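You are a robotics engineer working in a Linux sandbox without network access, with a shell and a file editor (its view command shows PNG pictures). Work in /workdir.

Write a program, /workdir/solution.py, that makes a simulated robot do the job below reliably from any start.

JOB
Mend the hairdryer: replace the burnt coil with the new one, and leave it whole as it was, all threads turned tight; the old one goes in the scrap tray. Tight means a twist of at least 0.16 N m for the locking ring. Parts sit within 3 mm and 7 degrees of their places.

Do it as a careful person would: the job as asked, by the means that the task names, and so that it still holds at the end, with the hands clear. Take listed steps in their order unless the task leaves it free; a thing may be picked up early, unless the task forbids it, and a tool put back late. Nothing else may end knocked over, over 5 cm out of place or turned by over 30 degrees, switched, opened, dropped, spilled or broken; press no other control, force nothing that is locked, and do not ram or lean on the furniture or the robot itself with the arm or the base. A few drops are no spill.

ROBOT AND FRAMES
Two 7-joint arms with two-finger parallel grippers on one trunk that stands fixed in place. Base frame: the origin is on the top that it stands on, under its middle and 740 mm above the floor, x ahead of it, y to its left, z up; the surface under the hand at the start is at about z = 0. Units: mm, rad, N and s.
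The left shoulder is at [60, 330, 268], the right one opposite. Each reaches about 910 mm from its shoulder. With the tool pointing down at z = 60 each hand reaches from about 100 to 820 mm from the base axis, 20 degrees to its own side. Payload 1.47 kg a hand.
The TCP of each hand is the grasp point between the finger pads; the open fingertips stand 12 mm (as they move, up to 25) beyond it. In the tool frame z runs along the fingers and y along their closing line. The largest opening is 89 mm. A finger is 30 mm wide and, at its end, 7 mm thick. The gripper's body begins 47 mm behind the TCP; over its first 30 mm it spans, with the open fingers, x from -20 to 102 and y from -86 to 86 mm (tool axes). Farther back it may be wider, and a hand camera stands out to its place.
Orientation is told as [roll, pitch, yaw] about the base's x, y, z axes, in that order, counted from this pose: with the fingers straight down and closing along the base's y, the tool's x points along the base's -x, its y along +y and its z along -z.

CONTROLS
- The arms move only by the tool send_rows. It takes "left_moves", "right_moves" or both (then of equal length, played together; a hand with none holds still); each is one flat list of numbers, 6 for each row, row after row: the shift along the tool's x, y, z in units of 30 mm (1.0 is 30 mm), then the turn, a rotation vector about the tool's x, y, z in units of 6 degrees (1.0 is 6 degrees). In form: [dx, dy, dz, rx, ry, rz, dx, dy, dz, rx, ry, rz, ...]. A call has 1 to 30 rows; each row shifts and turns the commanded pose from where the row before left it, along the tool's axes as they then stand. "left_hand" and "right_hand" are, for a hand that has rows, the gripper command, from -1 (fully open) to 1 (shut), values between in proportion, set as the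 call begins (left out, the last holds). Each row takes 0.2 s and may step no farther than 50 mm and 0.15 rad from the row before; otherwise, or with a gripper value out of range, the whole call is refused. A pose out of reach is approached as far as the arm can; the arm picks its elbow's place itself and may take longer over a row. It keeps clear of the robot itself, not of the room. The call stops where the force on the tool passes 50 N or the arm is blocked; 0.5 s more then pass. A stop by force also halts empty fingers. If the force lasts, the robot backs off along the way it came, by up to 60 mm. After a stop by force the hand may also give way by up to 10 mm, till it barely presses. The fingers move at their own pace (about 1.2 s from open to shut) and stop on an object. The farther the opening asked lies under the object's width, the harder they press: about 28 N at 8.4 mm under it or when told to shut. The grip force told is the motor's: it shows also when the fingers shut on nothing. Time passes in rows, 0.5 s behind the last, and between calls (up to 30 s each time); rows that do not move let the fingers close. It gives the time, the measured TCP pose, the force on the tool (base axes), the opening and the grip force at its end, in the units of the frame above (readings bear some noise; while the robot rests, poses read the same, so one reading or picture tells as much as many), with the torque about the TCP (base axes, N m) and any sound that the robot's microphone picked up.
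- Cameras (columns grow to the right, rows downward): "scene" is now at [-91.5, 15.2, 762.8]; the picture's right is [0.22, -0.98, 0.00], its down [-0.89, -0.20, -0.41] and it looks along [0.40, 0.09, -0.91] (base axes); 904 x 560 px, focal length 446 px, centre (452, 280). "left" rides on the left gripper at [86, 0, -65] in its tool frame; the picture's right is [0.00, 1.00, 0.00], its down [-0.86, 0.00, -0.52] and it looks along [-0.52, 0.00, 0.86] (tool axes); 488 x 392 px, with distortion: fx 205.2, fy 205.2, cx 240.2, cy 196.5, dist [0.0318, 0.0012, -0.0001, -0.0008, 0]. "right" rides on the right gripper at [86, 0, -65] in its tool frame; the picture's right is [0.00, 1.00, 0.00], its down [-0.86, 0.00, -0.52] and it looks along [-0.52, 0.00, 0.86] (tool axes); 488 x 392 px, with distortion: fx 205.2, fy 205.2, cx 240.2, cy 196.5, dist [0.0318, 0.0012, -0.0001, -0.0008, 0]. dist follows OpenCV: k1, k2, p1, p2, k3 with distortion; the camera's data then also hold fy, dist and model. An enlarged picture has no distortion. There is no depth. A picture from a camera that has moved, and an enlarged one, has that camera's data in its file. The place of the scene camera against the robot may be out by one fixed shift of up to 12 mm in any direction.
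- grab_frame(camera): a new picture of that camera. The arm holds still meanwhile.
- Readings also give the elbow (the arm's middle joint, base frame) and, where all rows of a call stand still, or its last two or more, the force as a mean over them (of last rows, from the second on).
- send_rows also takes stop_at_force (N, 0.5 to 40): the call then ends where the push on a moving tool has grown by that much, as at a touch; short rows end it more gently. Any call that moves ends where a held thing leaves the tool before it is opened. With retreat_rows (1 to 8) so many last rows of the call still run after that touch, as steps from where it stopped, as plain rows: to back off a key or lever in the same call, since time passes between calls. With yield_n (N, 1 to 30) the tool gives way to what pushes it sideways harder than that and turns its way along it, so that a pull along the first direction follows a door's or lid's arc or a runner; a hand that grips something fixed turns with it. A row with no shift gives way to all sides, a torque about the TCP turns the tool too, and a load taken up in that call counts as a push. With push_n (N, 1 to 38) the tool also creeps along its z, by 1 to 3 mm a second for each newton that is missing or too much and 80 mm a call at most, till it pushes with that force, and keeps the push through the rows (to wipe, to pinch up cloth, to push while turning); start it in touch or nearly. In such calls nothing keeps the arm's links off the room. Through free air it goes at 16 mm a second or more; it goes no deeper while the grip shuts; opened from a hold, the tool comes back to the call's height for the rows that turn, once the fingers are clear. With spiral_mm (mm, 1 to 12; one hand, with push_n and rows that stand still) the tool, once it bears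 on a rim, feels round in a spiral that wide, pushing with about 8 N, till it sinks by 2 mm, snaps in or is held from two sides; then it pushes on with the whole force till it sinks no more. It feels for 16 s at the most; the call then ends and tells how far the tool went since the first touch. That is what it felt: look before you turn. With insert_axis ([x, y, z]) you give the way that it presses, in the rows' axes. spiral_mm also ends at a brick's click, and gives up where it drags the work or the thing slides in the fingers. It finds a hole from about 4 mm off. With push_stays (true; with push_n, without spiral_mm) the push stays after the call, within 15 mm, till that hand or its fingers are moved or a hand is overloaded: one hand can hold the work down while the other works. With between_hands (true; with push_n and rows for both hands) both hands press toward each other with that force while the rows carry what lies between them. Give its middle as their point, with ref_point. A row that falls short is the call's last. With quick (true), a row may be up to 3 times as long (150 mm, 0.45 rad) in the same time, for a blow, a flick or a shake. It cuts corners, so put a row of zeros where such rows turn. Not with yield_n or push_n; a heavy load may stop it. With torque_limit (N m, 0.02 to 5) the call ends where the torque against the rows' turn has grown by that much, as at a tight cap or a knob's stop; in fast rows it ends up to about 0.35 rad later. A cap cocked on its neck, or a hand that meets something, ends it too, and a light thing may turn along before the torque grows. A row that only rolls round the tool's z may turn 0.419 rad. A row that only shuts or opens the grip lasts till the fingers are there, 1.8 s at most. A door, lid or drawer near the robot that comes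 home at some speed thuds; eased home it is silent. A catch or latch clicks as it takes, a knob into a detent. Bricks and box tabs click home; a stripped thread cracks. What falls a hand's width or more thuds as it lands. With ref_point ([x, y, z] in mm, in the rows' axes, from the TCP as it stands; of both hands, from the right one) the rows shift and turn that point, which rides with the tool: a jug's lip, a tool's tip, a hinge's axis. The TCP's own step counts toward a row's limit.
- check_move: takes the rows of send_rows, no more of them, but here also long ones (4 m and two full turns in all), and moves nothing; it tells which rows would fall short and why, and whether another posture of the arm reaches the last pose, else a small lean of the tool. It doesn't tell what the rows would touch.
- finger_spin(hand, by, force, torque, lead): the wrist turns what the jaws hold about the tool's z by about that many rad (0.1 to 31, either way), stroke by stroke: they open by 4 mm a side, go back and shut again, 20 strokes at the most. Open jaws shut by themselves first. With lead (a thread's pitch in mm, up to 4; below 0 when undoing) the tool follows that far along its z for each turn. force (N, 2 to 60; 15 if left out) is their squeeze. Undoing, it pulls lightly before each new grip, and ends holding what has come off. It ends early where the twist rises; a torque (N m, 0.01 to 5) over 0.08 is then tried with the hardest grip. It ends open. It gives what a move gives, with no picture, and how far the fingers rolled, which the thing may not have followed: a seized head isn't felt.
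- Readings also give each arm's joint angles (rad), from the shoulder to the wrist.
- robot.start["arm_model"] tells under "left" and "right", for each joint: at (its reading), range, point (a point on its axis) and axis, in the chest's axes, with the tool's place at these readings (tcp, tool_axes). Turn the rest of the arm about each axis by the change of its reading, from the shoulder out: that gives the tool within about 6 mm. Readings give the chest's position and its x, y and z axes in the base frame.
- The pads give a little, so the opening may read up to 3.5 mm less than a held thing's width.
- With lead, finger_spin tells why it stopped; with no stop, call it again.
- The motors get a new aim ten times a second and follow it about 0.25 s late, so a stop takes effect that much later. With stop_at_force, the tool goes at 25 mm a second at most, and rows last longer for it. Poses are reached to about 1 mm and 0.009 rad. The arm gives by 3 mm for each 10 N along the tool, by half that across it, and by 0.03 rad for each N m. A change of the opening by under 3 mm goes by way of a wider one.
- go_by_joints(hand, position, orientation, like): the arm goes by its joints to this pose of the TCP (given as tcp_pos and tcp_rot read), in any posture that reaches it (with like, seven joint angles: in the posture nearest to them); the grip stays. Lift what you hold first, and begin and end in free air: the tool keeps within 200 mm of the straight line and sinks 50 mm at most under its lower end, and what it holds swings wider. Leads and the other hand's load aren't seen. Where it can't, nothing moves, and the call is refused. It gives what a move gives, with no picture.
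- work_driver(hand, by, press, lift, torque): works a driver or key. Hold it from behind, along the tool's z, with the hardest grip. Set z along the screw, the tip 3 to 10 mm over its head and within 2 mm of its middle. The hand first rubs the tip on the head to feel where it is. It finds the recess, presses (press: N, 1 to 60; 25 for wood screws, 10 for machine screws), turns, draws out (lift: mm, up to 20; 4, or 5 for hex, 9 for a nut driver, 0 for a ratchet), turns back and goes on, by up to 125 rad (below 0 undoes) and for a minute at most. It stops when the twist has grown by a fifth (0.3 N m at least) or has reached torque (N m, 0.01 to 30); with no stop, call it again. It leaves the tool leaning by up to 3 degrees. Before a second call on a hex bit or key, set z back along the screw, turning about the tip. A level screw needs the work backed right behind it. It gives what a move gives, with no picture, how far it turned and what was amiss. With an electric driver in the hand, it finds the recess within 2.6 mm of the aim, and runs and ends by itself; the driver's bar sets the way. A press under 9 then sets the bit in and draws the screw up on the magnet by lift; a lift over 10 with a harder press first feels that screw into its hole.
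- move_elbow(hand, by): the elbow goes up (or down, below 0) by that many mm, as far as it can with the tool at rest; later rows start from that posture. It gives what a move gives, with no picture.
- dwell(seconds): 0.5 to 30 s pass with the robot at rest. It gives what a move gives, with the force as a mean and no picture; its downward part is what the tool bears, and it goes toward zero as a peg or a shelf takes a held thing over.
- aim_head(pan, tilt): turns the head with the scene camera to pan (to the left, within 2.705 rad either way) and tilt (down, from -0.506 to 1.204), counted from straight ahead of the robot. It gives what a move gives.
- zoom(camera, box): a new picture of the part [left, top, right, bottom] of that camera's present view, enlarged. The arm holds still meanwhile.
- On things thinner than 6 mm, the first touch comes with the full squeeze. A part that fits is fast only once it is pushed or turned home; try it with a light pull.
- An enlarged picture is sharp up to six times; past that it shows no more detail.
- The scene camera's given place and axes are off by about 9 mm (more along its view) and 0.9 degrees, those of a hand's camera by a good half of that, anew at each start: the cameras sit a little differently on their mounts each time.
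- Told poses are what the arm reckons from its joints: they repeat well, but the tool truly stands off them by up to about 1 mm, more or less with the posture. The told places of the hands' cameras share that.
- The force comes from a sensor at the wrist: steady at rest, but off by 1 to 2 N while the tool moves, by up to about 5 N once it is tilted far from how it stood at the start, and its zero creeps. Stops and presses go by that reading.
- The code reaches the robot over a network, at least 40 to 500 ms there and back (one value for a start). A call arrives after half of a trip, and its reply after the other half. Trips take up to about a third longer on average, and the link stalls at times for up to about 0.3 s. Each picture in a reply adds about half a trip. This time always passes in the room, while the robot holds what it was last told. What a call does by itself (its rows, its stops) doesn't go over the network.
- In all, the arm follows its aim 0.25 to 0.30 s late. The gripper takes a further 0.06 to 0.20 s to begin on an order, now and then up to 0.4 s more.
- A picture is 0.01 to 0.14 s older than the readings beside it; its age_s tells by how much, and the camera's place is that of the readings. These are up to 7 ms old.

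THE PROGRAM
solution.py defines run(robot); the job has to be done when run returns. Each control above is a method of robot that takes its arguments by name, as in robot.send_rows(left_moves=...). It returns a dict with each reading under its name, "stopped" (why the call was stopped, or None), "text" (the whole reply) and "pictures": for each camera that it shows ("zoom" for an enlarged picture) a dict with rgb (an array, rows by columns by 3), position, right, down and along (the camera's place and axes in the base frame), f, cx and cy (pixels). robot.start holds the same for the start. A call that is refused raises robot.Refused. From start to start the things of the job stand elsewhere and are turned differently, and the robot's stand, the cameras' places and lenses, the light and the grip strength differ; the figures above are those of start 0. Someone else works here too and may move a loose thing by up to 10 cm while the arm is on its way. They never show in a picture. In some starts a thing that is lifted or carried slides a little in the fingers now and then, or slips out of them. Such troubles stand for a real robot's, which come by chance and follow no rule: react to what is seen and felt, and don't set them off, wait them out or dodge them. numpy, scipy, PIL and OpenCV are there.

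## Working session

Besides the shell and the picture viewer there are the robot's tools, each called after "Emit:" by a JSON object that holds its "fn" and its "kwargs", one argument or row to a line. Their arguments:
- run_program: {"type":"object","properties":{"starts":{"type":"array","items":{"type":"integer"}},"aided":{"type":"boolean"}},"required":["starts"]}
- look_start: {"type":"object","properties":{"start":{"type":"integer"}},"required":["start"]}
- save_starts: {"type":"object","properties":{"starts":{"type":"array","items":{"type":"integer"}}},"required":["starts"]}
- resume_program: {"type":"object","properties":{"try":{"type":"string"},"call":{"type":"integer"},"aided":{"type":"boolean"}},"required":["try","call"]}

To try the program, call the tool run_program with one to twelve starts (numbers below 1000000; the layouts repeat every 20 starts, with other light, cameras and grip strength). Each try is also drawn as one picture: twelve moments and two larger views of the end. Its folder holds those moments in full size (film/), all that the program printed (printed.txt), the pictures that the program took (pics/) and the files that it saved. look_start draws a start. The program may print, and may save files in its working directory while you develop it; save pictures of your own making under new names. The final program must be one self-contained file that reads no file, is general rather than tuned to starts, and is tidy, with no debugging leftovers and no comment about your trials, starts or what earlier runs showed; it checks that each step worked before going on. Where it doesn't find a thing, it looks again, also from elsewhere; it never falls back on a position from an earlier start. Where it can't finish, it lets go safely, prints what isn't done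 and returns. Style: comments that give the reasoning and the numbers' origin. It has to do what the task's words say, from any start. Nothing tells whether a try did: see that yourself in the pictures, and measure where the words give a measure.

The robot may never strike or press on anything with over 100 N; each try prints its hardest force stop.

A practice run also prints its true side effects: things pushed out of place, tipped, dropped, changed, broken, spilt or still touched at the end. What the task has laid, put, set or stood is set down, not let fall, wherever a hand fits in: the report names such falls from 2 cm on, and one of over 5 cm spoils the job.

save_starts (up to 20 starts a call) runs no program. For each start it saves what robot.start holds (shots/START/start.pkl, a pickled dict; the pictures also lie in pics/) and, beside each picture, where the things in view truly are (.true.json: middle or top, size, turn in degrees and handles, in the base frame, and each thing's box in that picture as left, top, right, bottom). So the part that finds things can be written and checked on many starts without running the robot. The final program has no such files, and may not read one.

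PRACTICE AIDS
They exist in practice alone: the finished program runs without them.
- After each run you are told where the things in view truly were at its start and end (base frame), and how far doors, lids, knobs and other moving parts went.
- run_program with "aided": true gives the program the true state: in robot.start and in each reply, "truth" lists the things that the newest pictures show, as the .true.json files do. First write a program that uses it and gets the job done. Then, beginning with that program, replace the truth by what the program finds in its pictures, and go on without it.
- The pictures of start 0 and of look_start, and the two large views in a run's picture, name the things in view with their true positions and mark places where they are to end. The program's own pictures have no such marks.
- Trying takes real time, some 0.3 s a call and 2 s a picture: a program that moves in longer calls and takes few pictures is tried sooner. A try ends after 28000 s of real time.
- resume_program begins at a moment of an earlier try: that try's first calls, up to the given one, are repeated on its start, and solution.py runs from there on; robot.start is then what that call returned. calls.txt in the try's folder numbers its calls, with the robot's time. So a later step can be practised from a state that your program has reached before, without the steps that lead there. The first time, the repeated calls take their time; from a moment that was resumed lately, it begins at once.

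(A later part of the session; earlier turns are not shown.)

```bash
cd /workdir; wc -l src/main.py; sed -n 1,480p src/main.py
```

```text
1391 src/main.py
"""Replace the burnt coil of a hairdryer and close it again.

The dryer stands nose down in a fixture. From the top: the rear shell, held by a locking ring; under
it the fan, motor and heat shield, which lift out as one stack; under those the coil. The left arm
does all the work, and the right one stands aside. Units: mm, degrees, N, N m; base frame.
"""
from collections import defaultdict, namedtuple
from functools import lru_cache, partial
from itertools import product

import cv2
import numpy as np
from scipy.ndimage import maximum_filter1d
from scipy.optimize import least_squares
from scipy.spatial.transform import Rotation


class Trouble(Exception):
    """The job cannot go on."""


class Mishap(Trouble):
    """A part is not where it should be; taking it up again may put that right."""


def rotation(rotvec):
    return Rotation.from_rotvec(rotvec).as_matrix()


def heading(degrees):
    return np.array([np.cos(np.radians(degrees)), np.sin(np.radians(degrees))])


def bearing(vector):
    return np.degrees(np.arctan2(vector[1], vector[0]))


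def wrap(degrees):
    return (degrees + 180) % 360 - 180


def apart(a, b):
    """Distance between two points as seen from above."""
    return np.hypot(a[0] - b[0], a[1] - b[1])


# ---------------------------------------------------------------------------------------- seeing

class View:
    """A picture with its camera. `mount` is the camera's true shift and turn against the told one."""

    def __init__(self, picture, mount):
        told = np.column_stack([picture[key] for key in ("right", "down", "along")])
        self.picture = picture
        self.origin = picture["position"] + told @ mount[:3]
        self.axes = told @ rotation(mount[3:])
        self.rgb = picture["rgb"].astype(np.float32)
        self.size = np.array(self.rgb.shape[1::-1])
        self.focal = np.array([picture["f"], picture.get("fy", picture["f"])])
        self.centre = np.array([picture["cx"], picture["cy"]]) - 0.5
        self.dist = picture.get("dist", np.zeros(5))

    def local(self, points):
        return (np.asarray(points) - self.origin) @ self.axes

    def pixel(self, points):
        local = self.local(points)
        depth = np.maximum(local[..., 2], 1e-3)
        x, y = local[..., 0] / depth, local[..., 1] / depth
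        k1, k2, p1, p2 = self.dist[:4]
        rr = np.minimum(x * x + y * y, 9)  # far outside the picture the lens model means nothing
        gain = 1 + k1 * rr + k2 * rr * rr
        bent = np.stack([x * gain + 2 * p1 * x * y + p2 * (rr + 2 * x * x),
                         y * gain + p1 * (rr + 2 * y * y) + 2 * p2 * x * y], axis=-1)
        return self.centre + self.focal * bent

    def at_height(self, point, z):
        """Where the line of sight through `point` passes the height z."""
        ray = np.asarray(point) - self.origin
        return self.origin + ray * (z - self.origin[2]) / ray[2]

    def plan(self, centre, reach, step):
        """The level plane through `centre` drawn to scale: colours, places, and what is in view."""
        ticks = np.arange(-round(reach / step), round(reach / step) + 1) * step
        x, y = np.meshgrid(centre[0] + ticks, centre[1] + ticks)
        points = np.dstack([x, y, np.full_like(x, centre[2])])
        pixels = self.pixel(points).astype(np.float32)
        seen = ((pixels >= 0) & (pixels <= self.size - 1)).all(axis=-1)
        rgb = cv2.remap(self.rgb, pixels, None, cv2.INTER_LINEAR, borderMode=cv2.BORDER_REPLICATE)
        return rgb, points, seen


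# A pattern is a flat face drawn to scale: shade(x, y) is 1 where it is light, 0 where it is dark and
# nan where it does not matter. Matching is by normalised correlation, so exposure and tint drop out.
Pattern = namedtuple("Pattern", "shade radius step channel angles sure")
# What has no telling face is matched as a solid of revolution, its foot tilted up by `tilt`. Its sections
# are (start, end, radius, shade), counted toward the foot from the point that is to be found.
Solid = namedtuple("Solid", "sections tilt channel table sure")
Hit = namedtuple("Hit", "score point angle")


def grille_shade(x, y):
    """The rear shell's top: light bars every 4 mm from r = 3.7, and a rim from r = 22 to 25."""
    r = np.hypot(x, y)
    return np.where(r < 24.7, (r > 22) | (r > 2) & (np.abs((r - 1.7) % 4 - 2) < 0.9), np.nan)


def star_shade(x, y):
    """A coil's top: three crossed mica plates, 1.8 mm thick."""
    off = np.min([np.abs(x * s - y * c) for c, s in map(heading, (0, 60, 120))], axis=0)
    return np.where((np.hypot(x, y) < 15) & (off < 2.6), off < 0.9, np.nan)


def hub_shade(x, y):
    """The fan's top: hub and rim. The blades between them may stand any way."""
    r = np.hypot(x, y)
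    light = (r > 2.2) & (r < 6) | (r > 17.7) & (r < 19)
    return np.where((r < 7.5) | (r > 16) & (r < 20), light, np.nan)


def disc_shade(x, y):
    """The motor without the fan: a steel face, 24 mm across, lighter than what is round it."""
    r = np.hypot(x, y)
    return np.select([r < 8.5, r < 11.5, r < 12.3, r < 15], [np.nan, 1, np.nan, 0], np.nan)


def mouth_shade(x, y):
    """The heat shield without the motor: a light rim round a dark bore."""
    r = np.hypot(x, y)
    return np.select([r < 10, r < 17.2, r < 20.5, r < 24], [np.nan, 0, 1, 0.5], np.nan)


def leaflet_shade(x, y):
    """The leaflet's front edge, 420 mm long, with the card at x > 0 and bare table before it."""
    card = (x > 0) & (np.abs(y) < 210)
    return np.where((x > -40) & (x < np.where(np.abs(y) < 200, 25, 0)) & (np.abs(y) < 240)
                    | (x >= 0) & (x < 15) & (np.abs(y) > 225) & (np.abs(y) < 260), card, np.nan)


def solid_shade(solid, eye, x, y):
    """A solid as a camera at `eye` sees it, foot toward +x, with 7 mm of table round it.
    Each line of sight is followed down till it meets one of the sections."""
    c, s = heading(solid.tilt)
    drawn, margin = np.full_like(x, np.nan), np.zeros(x.shape, bool)
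    for height in np.arange(-45, 33, 2):
        ahead, aside = x + (eye[0] - x) * height / eye[2], y + (eye[1] - y) * height / eye[2]
        along, off_axis = c * ahead + s * height, np.hypot(aside, c * height - s * ahead)
        for start, end, radius, shade in solid.sections:
            outside = np.maximum(np.abs(along - (start + end) / 2) - (end - start) / 2, off_axis - radius)
            drawn[outside < 0] = shade
            margin |= outside < 7
    return np.where(margin & np.isnan(drawn), solid.table, drawn)


def lightness(rgb):
    return np.log(rgb[..., 1] + 20)


def steeliness(rgb):
    """Lightness against the surroundings, clipped so that a faint edge counts as much as a glaring one."""
    light = np.log(rgb[..., :2].min(axis=-1) + 20)
    return np.clip(light - cv2.GaussianBlur(light, (0, 0), 7), -0.15, 0.15)


def sootiness(rgb):
    """Lightness of black things: what shines through their gaps counts no more than their lit edges."""
    return np.log(np.minimum(rgb[..., 1], 40) + 10)


def blackness(rgb):
    return -np.log(np.clip(rgb.max(axis=-1), 30, 80))


def yellowness(rgb):
    """High for mica and copper, but not for the red tray."""
    return np.clip(np.log((rgb[..., 1] + 10) / (rgb[..., 2] + 10)), -0.05, 0.25)


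def orangeness(rgb):
    return (rgb[..., 0] - rgb[..., 2]) / 100


def redness(rgb):
    return np.log((rgb[..., 0] + 10) / (rgb[..., 1] + 10))


def warmth(rgb):
    """Red against blue, counted from the table's, which is the coolest large surface in view."""
    ratio = np.log((rgb[..., 0] + 10) / (rgb[..., 2] + 10))
    return ratio - np.percentile(ratio, 25)


def creaminess(rgb):
    return np.clip(warmth(rgb), 0, 0.3)


# A match is sure midway between the score of a thing that is there and that of a chance likeness.
SURE = 0.38  # for a finely drawn face these are 0.5 or more, and under 0.25
SURE_STAR = 0.47  # the plates of a coil on its side look a little like its star
SURE_ROUND = 0.6  # any dark spot looks half like a bore, and any light one half like a disc
SURE_OUTLINE = 0.73  # an outline says less than a face: a fingertip of the hand scores up to 0.7
GRILLE = Pattern(grille_shade, 25, 0.4, lightness, (0,), SURE)
STAR = Pattern(star_shade, 15, 0.4, lightness, range(0, 60, 4), SURE_STAR)
BURNT_STAR = STAR._replace(channel=sootiness)
HUB = Pattern(hub_shade, 20, 0.4, orangeness, (0,), SURE)
DISC = Pattern(disc_shade, 15, 0.4, steeliness, (0,), SURE_ROUND)
MOUTH = Pattern(mouth_shade, 24, 0.5, lightness, (0,), SURE_ROUND)
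LEAFLET = Pattern(leaflet_shade, 265, 5, creaminess, range(-36, 37, 3), SURE)
# Steel body, black flange, spigot: the motor lies on the edges of the first two, and is found at the flange.
MOTOR_SIDE = Solid(((-24, -2, 12, 1), (-2, 2, 20.5, 0), (2, 6, 16.5, 0)), 23, lightness, 0.7, SURE_OUTLINE)
SHIELD_SIDE = Solid(((-27.5, 27.5, 20.5, 1),), 0, creaminess, 0, SURE_OUTLINE)
COIL_SIDE = Solid(((-27, 23, 16.5, 1), (23, 27, 20.5, 1)), 0, yellowness, 0, SURE_OUTLINE)  # body, disc
BURNT_SIDE = COIL_SIDE._replace(channel=blackness)


@lru_cache(maxsize=200)
def stencil(shade, radius, step, angle):
    """A pattern turned by `angle` as zero-mean weights and their mask, drawn 3 x finer for smooth edges."""
    cells = 2 * int(np.ceil(radius / step)) + 1
    ticks = (np.arange(3 * cells) - (3 * cells - 1) / 2) * step / 3
    x, y = np.meshgrid(ticks, ticks)
    c, s = heading(angle)
    drawn = shade(c * x + s * y, c * y - s * x).reshape(cells, 3, cells, 3).mean(axis=(1, 3))
    mask = np.isfinite(drawn)
    weights = np.where(mask, drawn - drawn[mask].mean(), 0)
    return (weights / np.linalg.norm(weights)).astype(np.float32), mask.astype(np.float32)


def match(view, pattern, near, reach, taken=()):
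    """The best place of a level pattern within `reach` of the point `near`, at that point's height.
    Places in or close by the boxes `taken` do not count."""
    if isinstance(pattern, Solid):
        return match_solid(view, pattern, near, reach, taken)
    rgb, points, _ = view.plan(near, reach + pattern.radius + pattern.step, pattern.step)
    image = pattern.channel(rgb).astype(np.float32)
    image -= image.mean()
    rim = int(np.ceil(pattern.radius / pattern.step))
    points = points[rim:-rim, rim:-rim]
    free = distance(points, taken) > 10
    best = Hit(-1, np.asarray(near), 0)
    for angle in pattern.angles:
        weights, mask = stencil(pattern.shade, pattern.radius, pattern.step, angle)
        fit, total, squares = (cv2.matchTemplate(a, b, cv2.TM_CCORR)
                               for a, b in ((image, weights), (image, mask), (image * image, mask)))
        # The added grain of 3 % keeps blank areas from scoring by chance.
        spread = np.maximum(squares - total ** 2 / mask.sum(), 0) + mask.sum() * 0.03 ** 2
        score = free * fit / np.sqrt(spread)
        row, col = np.unravel_index(score[1:-1, 1:-1].argmax(), np.subtract(score.shape, 2))
        peak = score[row:row + 3, col:col + 3]
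        if peak[1, 1] > best.score:
            between = [np.clip(0.5 * (a - c) / min(a - 2 * b + c, -1e-6), -1, 1)
                       for a, b, c in (peak[1], peak[:, 1])]
            best = Hit(float(peak[1, 1]), points[row + 1, col + 1] + np.r_[between, 0] * pattern.step, angle)
    return best


def match_by_size(view, pattern, near, reach, span):
    """Like match, but the height is free by `span` either way and follows from the apparent size."""
    step = 0.02 * (view.origin[2] - near[2])  # 2 % of size shifts a rim by a quarter of its width
    count = np.ceil(span / step)
    hit = max((match(view, pattern, view.at_height(near, near[2] + k * step), reach)
               for k in np.arange(-count, count + 1)), key=lambda h: h.score)
    return max((match(view, pattern, view.at_height(hit.point, hit.point[2] + k * step), 2)
                for k in np.linspace(-1, 1, 9)), key=lambda h: h.score)


def match_solid(view, solid, near, reach, taken):
    """Like match; the hit's angle is the way to the foot. How a solid looks depends on where it is,
    so it is drawn anew for the place of a first, rough hit."""
    def best(near, reach, step, angles):
        eyes = ((view.origin - near) @ rotation([0, 0, np.radians(angle)]) for angle in angles)
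        drawings = (Pattern(partial(solid_shade, solid, eye), 54, step, solid.channel, (angle,), solid.sure)
                    for eye, angle in zip(eyes, angles))
        return max((match(view, drawn, near, reach, taken) for drawn in drawings), key=lambda hit: hit.score)

    rough = best(near, reach, 3, np.arange(0, 360, 15))
    return best(rough.point, 8, 1.5, rough.angle + np.r_[-12:13:3, 168:193:3])


class Plan:
    """A level plane drawn to scale, its colours counted from the table's."""
    STEP = 3

    def __init__(self, view, centre, reach):
        rgb, self.points, self.seen = view.plan(centre, reach, self.STEP)
        logs = np.log(cv2.GaussianBlur(rgb, (3, 3), 0) + 10)
        ratio = logs[..., 0] - logs[..., 2]
        coolest = self.seen & (ratio <= np.percentile(ratio[self.seen], 50))
        logs -= np.median(logs[coolest], axis=0)
        # Warmth: plate -0.12, table 0, white 0.22, card 0.3, and copper, gold or red over 0.5.
        self.warm = logs[..., 0] - logs[..., 2]
        self.red = logs[..., 0] - logs[..., 1]
        self.light = logs[..., 1]

    def blobs(self, mask, least_area, join=0):
        """The patches of `mask` as arrays of xy, largest first; gaps up to `join` wide are bridged."""
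        mask = (mask & self.seen).astype(np.uint8)
        bridge = np.ones((join // self.STEP | 1,) * 2, np.uint8)
        count, labels = cv2.connectedComponents(cv2.morphologyEx(mask, cv2.MORPH_CLOSE, bridge))
        found = [self.points[(labels == k) & (mask > 0)][:, :2] for k in range(1, count)]
        return sorted((xy for xy in found if len(xy) * self.STEP ** 2 >= least_area), key=len, reverse=True)

    def is_bare(self, xy, radius):
        """Whether nothing but table shows within `radius` of xy."""
        disc = np.linalg.norm(self.points[..., :2] - xy[:2], axis=-1) < radius
        table = self.seen & (np.abs(self.warm) < 0.09) & (np.abs(self.light) < 0.5)
        return disc.any() and table[disc].mean() > 0.98


def rectangle(xy):
    """Middle, length, width and direction of the smallest rectangle round these points."""
    middle, (a, b), angle = cv2.minAreaRect(xy.astype(np.float32))
    return (np.array(middle), a, b, angle) if a > b else (np.array(middle), b, a, angle + 90)


# ---------------------------------------------------------------------------------------- moving
# A pose is [x, y, z, yaw, lean]. The jaws always close level. With a lean the fingers point toward
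# the yaw, which takes the camera down. The yaw is not wrapped: it keeps count of the wrist's turn.

SHOULDER = np.array([60.0, 330.0])  # of the left arm
STRAIGHT_DOWN = np.diag([-1.0, 1.0, -1.0])
FULL_GAP = 89.0
OUT_OF_REACH = "out of reach"


def tool_axes(pose):
    return rotation([0, 0, np.radians(pose[3])]) @ STRAIGHT_DOWN @ rotation([0, -np.radians(pose[4]), 0])


def drawn_back(pose, length):
    """The pose that far back along the fingers."""
    return np.r_[pose[:3] - length * tool_axes(pose)[:, 2], pose[3:]]


def at_height(pose, z):
    return np.r_[pose[:2], z, pose[3:]]


def straight(start, end, step=40.0, turn_step=7.5):
    """Poses from start to end, one for each row (the robot allows 50 mm and 8.6 degrees)."""
    change = end - start
    count = int(np.ceil(max(np.linalg.norm(change[:3]) / step, np.hypot(*change[3:]) / turn_step, 1e-6)))
    return [start + change * k / count for k in range(1, count + 1)]


def round_shoulder(start, end, pace):
    """Like straight, but on an arc round the shoulder, so that the hand never comes too near it."""
    polar = [np.r_[apart(p, SHOULDER), bearing(p[:2] - SHOULDER), p[2:]] for p in (start, end)]
    change = polar[1] - polar[0]
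    length = np.linalg.norm([change[0], np.radians(change[1]) * max(polar[0][0], polar[1][0]), change[2]])
    count = int(np.ceil(max(length / 36, np.hypot(*change[3:]) / 7.5, 1e-6) / pace))
    steps = [polar[0] + change * k / count for k in range(1, count + 1)]
    return [np.r_[SHOULDER + p[0] * heading(p[1]), p[2:]] for p in steps]


class Arm:
    """Turns poses into the robot's relative rows."""

    def __init__(self, robot, side):
        self.robot, self.side = robot, side
        self.reply = robot.start
        self.gap_asked = FULL_GAP
        joints = self.read("joint angles")
        self.pose = np.r_[0, 0, 0, 180 + np.degrees(joints[6] - joints[0] - joints[2]), 0]
        self.take_stock()

    def read(self, name):
        return np.array(self.reply[f"{self.side}_{name}"], float)

    @property
    def position(self):
        return self.read("tcp_pos")

    @property
    def axes(self):
        return Rotation.from_euler("xyz", self.read("tcp_rot")).as_matrix() @ STRAIGHT_DOWN

    @property
    def gap(self):
        return float(self.read("finger_gap"))

    def take_stock(self):
        """Go on from the measured pose, as the robot does after a stop."""
        self.aim = self.position, self.axes
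        _, across, along = self.axes.T
        yaw = self.pose[3] + wrap(bearing(across) - 90 - self.pose[3])
        self.pose = np.r_[self.position, yaw, bearing([-along[2], along[:2] @ heading(yaw)])]

    def rows(self, poses):
        """The rows through these poses, and the aim that they leave. The robot drops the tiniest
        steps, so they are dropped here too and made up for in later rows."""
        position, axes = self.aim
        numbers = []
        for pose in poses:
            turn = Rotation.from_matrix(axes.T @ tool_axes(pose)).as_rotvec(degrees=True)
            row = np.r_[(pose[:3] - position) @ axes / 30, turn / 6].round(3)
            row[np.abs(row) < 0.003] = 0
            position, axes = position + axes @ row[:3] * 30, axes @ rotation(np.radians(row[3:] * 6))
            numbers += row.tolist()
        return {f"{self.side}_moves": numbers}, (position, axes)

    def can_follow(self, poses):
        thinned = poses[::-((len(poses) + 29) // 30)][::-1]  # a check takes 30 rows, but also long ones
        return "every row is in reach" in self.robot.check_move(**self.rows(thinned)[0])["text"]

    def follow(self, poses, loaded=False, **options):
        """Go through the poses. Returns why the robot stopped short, or None."""
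        for first in range(0, len(poses), 30):
            part = poses[first:first + 30]
            moves, aim = self.rows(part)
            self.reply = self.robot.send_rows(**moves, **options)
            if self.reply["stopped"] or OUT_OF_REACH in self.reply["text"]:
                self.take_stock()
                return self.reply["stopped"] or OUT_OF_REACH
            self.aim, self.pose = aim, part[-1]
            if not loaded:
                # The robot's own aim is never told. Each reading lies within 1 mm of it, so drawing
                # ours part of the way toward the readings keeps the two from drifting apart.
                turn = Rotation.from_matrix(aim[1].T @ self.axes).as_rotvec()
                self.aim = aim[0] + 0.4 * (self.position - aim[0]), aim[1] @ rotation(0.4 * turn)
        return None

    def move(self, pose, step=40.0, **options):
        return self.follow(straight(self.pose, pose, step), **options)

    def set_gap(self, gap):
        self.gap_asked = gap
        self.reply = self.robot.send_rows(**{f"{self.side}_moves": [0.0] * 6,
                                             f"{self.side}_hand": 1 - 2 * gap / FULL_GAP})

    def feel_for_hole(self, force, width):
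        self.reply = self.robot.send_rows(**{f"{self.side}_moves": [0.0] * 12}, push_n=force, spiral_mm=width)
        self.take_stock()


# ---------------------------------------------------------------------------------------- keeping clear

CLEARANCE = 12  # covers the head camera's error about where things stand
Box = namedtuple("Box", "middle axes half rounding")


def block(xy, direction, length, width, height):
    return Box(np.r_[xy[:2], height / 2], rotation([0, 0, np.radians(direction)]),
               np.array([length, width, height]) / 2, 0)


def post(xy, radius, height):
    """An upright round thing. Its rounded top is raised so that it covers the real edge."""
    core = max(height - radius / 2, 0)
    return Box(np.r_[xy[:2], core / 2], np.eye(3), np.array([0, 0, core / 2]), radius)


def hand_balls(gap):
    """Balls [x, y, z, radius] in the tool frame that cover fingers, knuckles, camera, body and wrist."""
    side = gap / 2
    jaw = [(0, side + 3, 10, 15), (0, side + 8, -15, 17), (0, side + 22, -45, 20), (0, side + 15, -75, 25)]
    return np.array(jaw + [(x, -y, z, r) for x, y, z, r in jaw]
                    + [(86, 0, -70, 28), (55, 0, -110, 35), (0, 0, -95, 48), (0, 0, -150, 55),
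                       (0, 0, -200, 60), (0, 0, -250, 80), (-70, 0, -270, 75)], float)


def distance(points, boxes):
    """How far each point is from the nearest box."""
    least = np.full(points.shape[:-1], np.inf)
    for box in boxes:
        outside = np.maximum(np.abs((points - box.middle) @ box.axes) - box.half, 0)
        least = np.minimum(least, np.linalg.norm(outside, axis=-1) - box.rounding)
    return least


def room(poses, balls, boxes):
    """The least distance between the balls, carried through these poses, and the boxes."""
    centres = np.array([pose[:3] + balls[:, :3] @ tool_axes(pose).T for pose in poses])
    return (distance(centres, boxes) - balls[:, 3]).min()


# ---------------------------------------------------------------------------------------- the bench

# The parts' own measures. face: the look of its top, and top: that face's height over the foot. side: its
# look when toppled. width: where it is gripped. radius: the largest. hold: the TCP's height over the foot,
```

```bash
cd /workdir; sed -n 480,930p src/main.py
```

```text
# look when toppled. width: where it is gripped. radius: the largest. hold: the TCP's height over the foot,
# as deep as the dryer and the palm allow. depth: how far below the TCP it may reach if it slides in the
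# fingers. seat: the foot's height in the dryer. snag: the least that it stands higher there when it has
# caught on a rim. period: of its symmetry.
Part = namedtuple("Part", "name face top side width radius hold depth seat snag period")
SHELL = Part("rear shell", GRILLE, 78, None, 50, 31, 65, 103, 75, 28, 360)  # the loose ring hangs on it
OLD_COIL = Part("burnt coil", BURNT_STAR, 54, BURNT_SIDE, 33, 21, 57, 78, 45, 21, 60)
NEW_COIL = OLD_COIL._replace(name="new coil", face=STAR, side=COIL_SIDE)
SHIELD = Part("heat shield", MOUTH, 55, SHIELD_SIDE, 41, 21, 53, 75, 49, 22, 360)
MOTOR = Part("motor", DISC, 30, MOTOR_SIDE, 24, 21, 34, 54, 100, 2.5, 360)
FAN = Part("fan", HUB, 15, None, 38, 19, 25, 45, 130, 10, 360)
# These three only rest on one another. They travel as one stack, the jaws on shield and motor at once,
# but a slip can part them.
STACK = SHIELD._replace(name="motor stack", face=HUB, top=96, side=None)
FANLESS = SHIELD._replace(name="shield with the motor", face=DISC, top=81, side=None)
BLOWER = MOTOR._replace(name="motor with the fan", face=HUB, top=45, side=None, width=41, hold=25)
GROUPS = {STACK: (SHIELD, MOTOR, FAN), FANLESS: (SHIELD, MOTOR), BLOWER: (MOTOR, FAN)}
PALM_ON_STACK = 50.5  # the TCP's height over the stack's foot when the palm rests on the motor's shaft
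LYING_AXIS, LYING_HOLD = 19.5, 30  # heights of a toppled part's middle, and of the TCP that grips it

# How a part is held: the width between the jaws, and the TCP's height and lean for setting it down.
Hold = namedtuple("Hold", "width height lean")

RIM = 75  # height of the front shell's rim
TRAY_LENGTH, TRAY_WIDTH, TRAY_FLOOR, TRAY_RIM = 130, 110, 4, 30
WORK_AREA = np.array([300.0, 180.0, 0.0]), 480  # middle and reach of the table before the robot
RIGHT_REST = np.array([270.0, -250.0, 480.0, -20.0, 0.0])  # high up, before its own shoulder
LOOKOUT = np.array([370.0, 400.0, 350.0, 225.0, 0.0])  # here the left arm hides least from the head
SECOND_LOOKOUT = np.array([420.0, 120.0, 390.0, 150.0, 0.0])  # and from here it hides other places
OPEN_MIDDLE = np.array([220.0, 50.0])  # by way of this place the hand gets round the head's mast
CRAMPED = 200  # with the wrist nearer to the shoulder than this, the elbow is folded nearly to its end
STRETCHED = 680  # and beyond this it is straight
WRIST = 250  # how far it lies behind the TCP
LEANS = (0, 14, 21, 30, 45)  # a leaning hand reaches nearer to the shoulder
HEAD_TILT = 1.145
FAR, NEAR, CLOSE = 140, 90, 46  # the TCP's heights over a part for a first look, a second and a last
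HIGH = 280  # and over the table for a wide view
CARRY = 42  # parts are carried this high: over the tray's rim, yet with no long way to fall


class Bench:
    """Knows what stands where, and takes the left hand about without touching any of it."""

    def __init__(self, robot):
        self.robot = robot
        self.arm = Arm(robot, "left")
        self.arm_at_start = self.arm.position, self.arm.axes
        self.mounts = {"scene": np.zeros(6), "left": np.zeros(6)}
        self.head_view = self.table = None  # the head camera's latest picture, and the plan drawn from it
        self.axis = None  # xy of the dryer
        self.handle = None  # the direction of its handle
        self.leaflet, self.bystanders = [], []  # boxes
        self.tray = None  # middle, length, width, direction
        self.feet = {}  # where each part stands
        self.facing = {}  # which way its pattern lay when it was last seen
        self.toppled = set()
        self.held = self.hold = None  # the part in the hand, and how it is held
        self.failed_grips = []

    # ------------------------------------------------------------------ pictures

    def picture(self, camera):
        return View(self.robot.grab_frame(camera=camera)["pictures"][camera], self.mounts[camera])

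    def zoom(self, camera, point, reach):
        """An enlarged picture that shows `reach` mm round the point."""
        whole = self.head_view if camera == "scene" else self.hand_view()
        half = np.clip(reach * whole.focal[1] / whole.local(point)[2], whole.size[1] / 12, whole.size[1] / 2)
        half = half * whole.size / whole.size[1]
        middle = np.clip(whole.pixel(point), half, whole.size - half)
        box = np.r_[middle - half, middle + half].round().astype(int).tolist()
        return View(self.robot.zoom(camera=camera, box=box)["pictures"]["zoom"], self.mounts[camera])

    def hand_view(self):
        """The hand camera as it stands now, without taking a picture."""
        picture = dict(self.robot.start["pictures"]["left"])
        position, axes = self.arm_at_start
        turn = self.arm.axes @ axes.T
        picture["position"] = self.arm.position + turn @ (picture["position"] - position)
        picture.update({key: turn @ picture[key] for key in ("right", "down", "along")})
        return View(picture, self.mounts["left"])

    def head_looks(self):
        """Take fresh pictures of the table for as long as the caller asks, each from elsewhere."""
        for lookout, pan in ((LOOKOUT, 0.22), (SECOND_LOOKOUT, 0.65), (LOOKOUT, -0.25)):
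            self.travel(lookout)
            self.robot.aim_head(pan=pan, tilt=HEAD_TILT)
            self.head_view = self.picture("scene")
            self.table = Plan(self.head_view, *WORK_AREA)
            yield self.head_view

    # ------------------------------------------------------------------ finding things

    def survey(self):
        right = Arm(self.robot, "right")
        right.pose[3] = wrap(right.pose[3])
        for arm, pose in ((right, RIGHT_REST), (self.arm, LOOKOUT)):
            stop = arm.move(at_height(arm.pose, max(arm.pose[2], LOOKOUT[2]))) or arm.move(pose)
            if stop:
                raise Trouble(f"the {arm.side} arm cannot get out of the head camera's way: {stop}")
        if not any(self.find_dryer() and self.calibrate() for _ in self.head_looks()):
            raise Trouble("the dryer is not in sight")
        self.look_round()
        if self.tray is None:
            self.find_tray(self.axis)
        if NEW_COIL not in self.feet:
            self.find([NEW_COIL], [np.r_[self.axis + 150 * heading(self.handle + 180), 0]])

    def find_dryer(self):
        """The fixture's plate is the only thing bluer than the table, but for its print on the leaflet."""
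        plates = self.table.blobs((self.table.warm < -0.05) & (self.table.light < -0.3), 1500, join=24)
        for plate in plates[:4]:
            middle, _, _, direction = rectangle(plate)
            near = np.r_[middle, SHELL.seat + SHELL.top]
            hit = match_by_size(self.zoom("scene", near, 150), GRILLE, near, 130, 25)
            if hit.score > SURE:
                self.axis = self.head_view.at_height(hit.point, near[2])[:2]
                self.handle = direction + 180 * (heading(direction) @ (middle - self.axis) < 0)
                return True
        return False

    def calibrate(self):
        """Find the hand camera's mount and the dryer's axis together, from the grille at its known
        height: seen from opposite sides the mount's error changes sign, and its size gives the range."""
        top = np.r_[self.axis, SHELL.seat + SHELL.top]
        outward = bearing(self.axis - SHOULDER)
        sightings = []
        for height, yaw, reach in ((FAR, 80, 45), (CLOSE, 80, 20), (CLOSE, 260, 25)):
            self.travel(np.r_[top[:2], top[2] + height, outward + yaw, 0])
            view = self.zoom("left", top, reach + 30)
            hit = match_by_size(view, GRILLE, top, reach, 20)
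            if hit.score < SURE:
                return False
            sightings.append((view.picture, view.local(hit.point)))
            top = np.r_[hit.point[:2], top[2]]

        def misfit(guess):
            errors = [guess[:3] / 5, guess[3:6] / 0.01]  # the mount is told to be off by about this much
            for picture, seen in sightings:
                due = View(picture, guess[:6]).local(np.r_[guess[6:], top[2]])
                errors += [(seen[:2] * due[2] / seen[2] - due[:2]) / 0.3, [(seen[2] / due[2] - 1) / 0.01]]
            return np.concatenate(errors)

        fit = least_squares(misfit, np.r_[np.zeros(6), top[:2]])
        if fit.cost > 25:  # about ten times what these errors should add up to
            return False
        # The head camera saw the same grille: its miss there holds for the rest of the table too.
        self.mounts["scene"][:3] = np.r_[fit.x[6:] - self.axis, 0] @ self.head_view.axes
        self.mounts["left"], self.axis = fit.x[:6], fit.x[6:]
        self.feet.update({part: np.r_[self.axis, part.seat] for part in (SHELL, STACK, OLD_COIL)})
        return True

    def look_round(self):
        """Note with the head camera what stands round the closed dryer; someone may have moved it."""
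        view = next(self.head_looks())
        facing = [angle + round(self.handle) + 90 for angle in LEAFLET.angles]  # it stands along the fixture
        edge = match(view, LEAFLET._replace(angles=facing), np.r_[self.axis, 0], 350)
        if edge.score > SURE:
            # Its front rises by 265 over a depth of 97; the box is the slab behind that face.
            axes = rotation([0, 0, np.radians(edge.angle)]) @ rotation([0, np.radians(20), 0])
            self.leaflet = [Box(edge.point + axes @ [40, 0, 141], axes, np.array([40, 215, 141]), 0)]
        self.tray = tray_in(view, *WORK_AREA) or self.tray
        self.bystanders = []
        for middle in small_warm_things(view):
            near = np.r_[middle, NEW_COIL.top]
            hit = match(self.zoom("scene", near, 60), STAR, near, 30)
            if hit.score > SURE:
                self.feet[NEW_COIL] = np.r_[hit.point[:2], 0]
            else:
                self.bystanders.append(post(middle, 25, 45))

    def find_tray(self, near):
        """Look at the tray from above, till it is found right under the hand."""
        def places():
            yield near
            for view in self.head_looks():
                tray = tray_in(view, *WORK_AREA)
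                if tray:
                    yield tray[0]
            yield from round_about(near, 200)

        for place in places():
            for _ in range(4):
                tray = self.hover(place, 220) and tray_in(self.picture("left"), place, 220)
                if not tray:
                    break
                self.tray = tray
                if apart(tray[0], place) < 30:
                    return
                place = tray[0]
        raise Trouble("the scrap tray is not in sight")

    def in_tray(self, foot):
        middle, length, width, direction = self.tray
        along, across = (abs((foot[:2] - middle) @ heading(direction + turn)) for turn in (0, 90))
        return along < length / 2 - 15 and across < width / 2 - 15

    def look_for(self, part, foot, reach):
        """Look with the hand camera for the part's top, and note where it stands."""
        top = foot + [0, 0, part.top]
        view = self.zoom("left", top, reach + 25)
        hit = match(view, part.face, top, reach)
        if hit.score < part.face.sure or part in (OLD_COIL, NEW_COIL) and coil_at(view, hit.point) is not part:
            return False
        self.feet[part], self.facing[part] = np.r_[hit.point[:2], foot[2]], hit.angle
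        self.toppled.discard(part)
        if part is NEW_COIL:  # the head camera may have taken it for something else
            self.bystanders = [box for box in self.bystanders if apart(box.middle, hit.point) > 25]
        return True

    def look_again(self, part):
        """A like face at another height seems to shift and to shrink as the camera comes nearer."""
        foot = self.feet.pop(part)
        return (self.is_vacant(foot, part, 10) and self.hover(foot, part.top + NEAR)
                and self.look_for(part, foot, 5))

    def look_for_toppled(self, part, near):
        """Follow a part that is on its side till it has stopped rolling, and note how it lies.
        The first look is from high up, where the fingers hide nothing and all is seen at much one slant."""
        middle = np.r_[near[:2], LYING_AXIS]
        if part not in self.toppled:
            self.hover(middle, HIGH)
        for _ in range(12):
            hit = match(self.zoom("left", middle, 150), part.side, middle, 125, self.obstacles(part))
            if hit.score < part.side.sure:
                return False
            if apart(hit.point, middle) < 1.5:
                foot = np.r_[hit.point[:2], 0]
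                # Seen at a slant, an upright part has much the same outline; its top tells them apart.
                if not (self.look_for(part, foot, 60) and self.look_again(part)):
                    self.feet[part], self.facing[part] = foot, hit.angle
                    self.toppled.add(part)
                return True
            middle = hit.point
            self.hover(middle, part.top + FAR)
            self.robot.dwell(seconds=2)
        return False

    def is_vacant(self, xy, part, space):
        """Whether all else that is known keeps that far from this place."""
        return distance(np.r_[xy[:2], 25], self.obstacles(part)) > space

    def scan_for(self, parts):
        """Places where enlarged pictures of the head camera show something like these parts, best first."""
        looks = [(part.face, part.top, ()) for part in parts]
        looks += [(part.side, LYING_AXIS, self.obstacles(part)) for part in parts if part.side]
        hits = []
        for y, x in product((110, 330, -110, 550), (90, 310, 530)):
            view = self.zoom("scene", np.array([x, y, parts[0].top / 2]), 160)
            for look, height, taken in looks:
                hit = match(view, look, np.array([x, y, height]), 115, taken)
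                hits.append((hit.score / look.sure, *hit.point[:2]))
        # A half hidden part scores low, and the hand camera has the last word anyway.
        return [np.array([x, y, 0]) for likeness, x, y in sorted(hits, reverse=True)[:5] if likeness > 0.65]

    def find(self, parts, likely):
        """Find one of these parts, which all have the same lowest piece, and return it. The hand camera
        looks from above: at the likely places, else anywhere on the table."""
        def places():
            yield from likely
            for _ in self.head_looks():
                yield from self.scan_for(parts)
            yield from (np.r_[xy, 0] for xy in round_about(likely[-1], 160))

        expected = parts[0] in self.feet and parts[0] not in self.toppled
        for foot in places():
            inside = foot[2] == parts[0].seat
            for part in parts:
                if not self.hover(foot, foot[2] + parts[0].top + (CLOSE if inside else FAR)):
                    break
                seen = self.look_for(part, foot, 8 if inside else 115)
                if seen and (inside or expected or self.look_again(part)):
                    return part
                if part.side and not inside and self.look_for_toppled(part, foot):
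                    return part
        raise Trouble(f"the {parts[-1].name} is not to be seen anywhere")

    def parts_of(self, whole):
        """The parts in which it now is, from the bottom up."""
        return sorted((part for part in self.feet if pieces(part)[0] in pieces(whole)), key=lambda p: p.seat)

    # ------------------------------------------------------------------ getting about

    def in_dryer(self, part):
        return bool(self.feet[part][2] == part.seat)

    def is_seated(self, part):
        """The camera looks at a slant, so a part that sits too high seems to be off the axis too."""
        return self.in_dryer(part) and apart(self.feet[part], self.axis) < 4

    def dryer_height(self, but=None):
        return max([RIM] + [part.seat + part.top for part in self.feet
                            if part not in (but, self.held) and self.in_dryer(part)])

    def loose_things(self, but=None):
        boxes = [block(foot, self.facing[part], part.top, 2 * part.radius, 2 * part.radius)
                 if part in self.toppled else post(foot, part.radius, foot[2] + part.top)
                 for part, foot in self.feet.items() if part not in (but, self.held) and not self.in_dryer(part)]
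        if self.tray:
            middle, length, width, direction = self.tray
            boxes += [block(middle + out / 2 * heading(direction + turn), direction + turn, 4, wall, TRAY_RIM)
                      for turn, out, wall in zip(range(0, 360, 90), (length, width) * 2, (width, length) * 2)]
        return boxes + self.leaflet + self.bystanders

    def obstacles(self, but=None):
        if not self.feet:
            return []
        fixture = block(self.axis + 95 * heading(self.handle), self.handle, 140, 70, 66)
        head_post = block(np.array([5, 0]), 0, 110, 70, 135)
        return self.loose_things(but) + [post(self.axis, 28, self.dryer_height(but)), fixture, head_post]

    def route(self, pose, via, low):
        """The way there through free air: straight up, across, and down. It runs at one height that
        clears everything, or else low, rising only over what stands in the way."""
        arm, part = self.arm, self.held
        balls = hand_balls(arm.gap)
        if part:
            drop = np.arange(part.depth - part.radius - 10, -1, -15)
            balls = np.vstack([balls, [(0, 0, z, part.radius) for z in drop]])
        stations = [arm.pose] + ([] if via is None else [np.r_[via, (arm.pose + pose)[2:4] / 2, 0]]) + [pose]
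        level = [p for start, end in zip(stations, stations[1:])
                 for p in round_shoulder(at_height(start, 0), at_height(end, 0), 0.5 if part else 1)]
        boxes = self.obstacles()
        ends = arm.pose[2], pose[2]
        choices = (max(ends) if not low else part.hold + CARRY if part else min(ends)) + np.arange(0, 250, 10)
        heights = [next((z for z in choices if room([at_height(p, z)], balls, boxes) > CLEARANCE), choices[-1])
                   for p in level]
        heights = maximum_filter1d(heights, 3 if low else 2 * len(level))
        path = [arm.pose]
        for corner in [at_height(arm.pose, max(heights[0], arm.pose[2]))] + list(map(at_height, level, heights)):
            if np.abs(corner - path[-1]).max() > 1:
                path += straight(path[-1], corner, 25 if part else 40, 8)
        return path[1:] + straight(path[-1], pose, 25)

    def is_holding(self):
        return abs(self.arm.gap - self.hold.width) < 2.5

    def check_hold(self):
        if self.held and not self.is_holding():
            raise Mishap(f"the {self.held.name} slipped from the fingers")

    def go(self, pose, onward=()):
        """Go there if the arm can, and could go on through `onward`. Returns whether it did."""
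        for via, low in product((None, OPEN_MIDDLE), (True, False) if self.held else (False, True)):
            path = self.route(pose, via, low)
            if self.arm.can_follow(path + list(onward)):
                stop = self.arm.follow(path)
                self.check_hold()
                if not stop:
                    return True
                if stop != OUT_OF_REACH:
                    raise Trouble(f"the arm stopped on its way: {stop}")
        return False

    def travel(self, pose):
        """Go to a pose in the open, if need be by rising and turning to the middle of the table first."""
        halfway = np.r_[OPEN_MIDDLE, 300, 150, 0]
        if not (self.go(pose) or self.go(halfway) and self.go(pose)):
            raise Trouble("the arm finds no way")

    def hover(self, xy, z):
        """Bring the hand, fingers down, over xy. The camera looks toward the yaw, so where the robot's
        body is in the way it can also look from farther back."""
        middle = bearing(xy[:2] - SHOULDER) + 180  # of the wrist's range
        options = [(back + (abs(twist) + abs(middle + twist - self.arm.pose[3])) / 4,
                    np.r_[xy[:2] - back * heading(middle + twist), z, middle + twist, 0])
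                   for back in (0, 60, 120) for twist in range(-120, 121, 40)]
        balls, boxes = hand_balls(self.arm.gap), self.obstacles()
        return any(CRAMPED < apart(pose, SHOULDER) < STRETCHED and room([pose], balls, boxes) > CLEARANCE
                   and self.go(pose) for _, pose in sorted(options, key=lambda option: option[0]))

    def merit(self, pose, gap, boxes):
        """How good a grip is. Room round the hand counts most; with too little, the merit is None."""
        balls = hand_balls(gap)
        space = room([pose], balls, boxes)
        twist = abs(pose[3] - bearing(pose[:2] - SHOULDER) - 180)  # of the wrist, from its middle
        # Balls and boxes stand out from the real things, and the last 30 mm go by feel.
        if twist > 125 or space < -14 or room([drawn_back(pose, 30), drawn_back(pose, 60)], balls, boxes) < 0:
            return None
        cramp = max(CRAMPED - apart(drawn_back(pose, WRIST), SHOULDER), 0)
        failed = sum(np.abs(pose - other).max() < 20 for other in self.failed_grips)
        return min(space, 25) + 4 * min(space, 0) - 3 * cramp - 50 * failed - twist / 30

    def grips(self, part, foot, holds, best_yaw=None):
        """Poses of the hand, each with its hold, for the part at `foot`; the best first."""
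        boxes = self.loose_things(part) if foot[2] == part.seat else self.obstacles(part)
        first = bearing(foot[:2] - SHOULDER) if best_yaw is None else best_yaw
        options = []
        for hold, turn in product(holds, range(-540, 541, 15)):
            pose = np.r_[foot[:2], foot[2] + hold.height, first + turn, hold.lean]
            bonus = -max(hold.lean, 25) * (hold.lean > 0)
            if best_yaw is not None:
                period = 360 if hold.height == LYING_HOLD else part.period
                bonus -= np.sqrt(min(turn % period, -turn % period)) * 2.5 + abs(turn) / 20
            options.append((self.merit(pose, hold.width + 24, boxes), bonus, pose, hold))
        return best_first(options)

    def side_grips(self, part):
        """The same for a toppled part: across it, or else end to end.

        Held across, it is upright once the hand has leaned over by 95 degrees (the motor: 113). Wrist and
        camera clear the table from -48 to 35. That is enough: a coil or the shield rocks onto its foot
        from up to 36 degrees off, and the squat motor from 45.
        """
        foot, boxes = self.feet[part], self.obstacles(part)
        across = next(2 * radius for _, end, radius, _ in part.side.sections if end > 0)
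        to_foot = part.side.sections[-1][1]
        righting = {} if part is OLD_COIL else {(0, 35): -48, (0, 25): -48, (180, -48): 35}  # lean afterward
        options = []
        ways = self.facing[part] + np.array([0, 180] if part is SHIELD else [0])  # either end of a tube will do
        for footward, turn, lean, shift in product(ways, range(-540, 541, 90), (0, 25, 35, -48), (0, 11, 18)):
            if (turn % 180 == 0) != (shift > 0) or part.side.tilt and not shift:
                continue
            pose = np.r_[foot[:2] - shift * heading(footward), LYING_HOLD, footward + turn, lean]
            hold, bonus = Hold(across if shift else part.top, LYING_HOLD, lean), -abs(lean) / 2
            if (turn % 360, lean) in righting:
                hold, bonus = Hold(across, max(to_foot + shift, 27), righting[turn % 360, lean]), abs(lean)
            options.append((self.merit(pose, hold.width + 16, boxes), bonus - shift / 10, pose, hold))
        return best_first(options)

    def approach(self, grips, before):
        """Go to before(pose) for the first of the grips that can be reached; returns that grip, or None."""
        for pose, hold in grips:
            beyond = at_height(pose, pose[2] - 6)
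            # Near its limits the arm's posture counts, so the last stretch is checked again from there.
            if self.go(before(pose), [beyond]) and self.arm.can_follow(straight(self.arm.pose, beyond, 5)):
                return pose, hold
        return None

    def free_spots(self, part):
        """Bare places on the table with room for the hand round them, the nearest first."""
        for space in (85, 60):  # room for the open jaws turned any way, or at least some way
            for radius, side in product(range(120, 420, 20), sorted(range(-180, 180, 10), key=abs)):
                spot = np.r_[self.axis + radius * heading(self.handle + 180 + side), 0]
                if (CRAMPED + 30 < apart(spot, SHOULDER) < 620 and self.is_vacant(spot, part, space)
                        and self.table.is_bare(spot, 40)):
                    yield spot

    def tray_spots(self):
        """The middle of the tray, and after that a place on its most open side."""
        middle = self.tray[0]
        return [np.r_[middle + shift * heading(bearing(OPEN_MIDDLE - middle)), TRAY_FLOOR] for shift in (0, 25)]


def pieces(part):
    return GROUPS.get(part, (part,))


def starting(sequence):
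    """The parts that are made of the first of these pieces, or the first few; the tallest first."""
    return [part for part in (*GROUPS, sequence[0]) if pieces(part) == sequence[:len(pieces(part))]]
```

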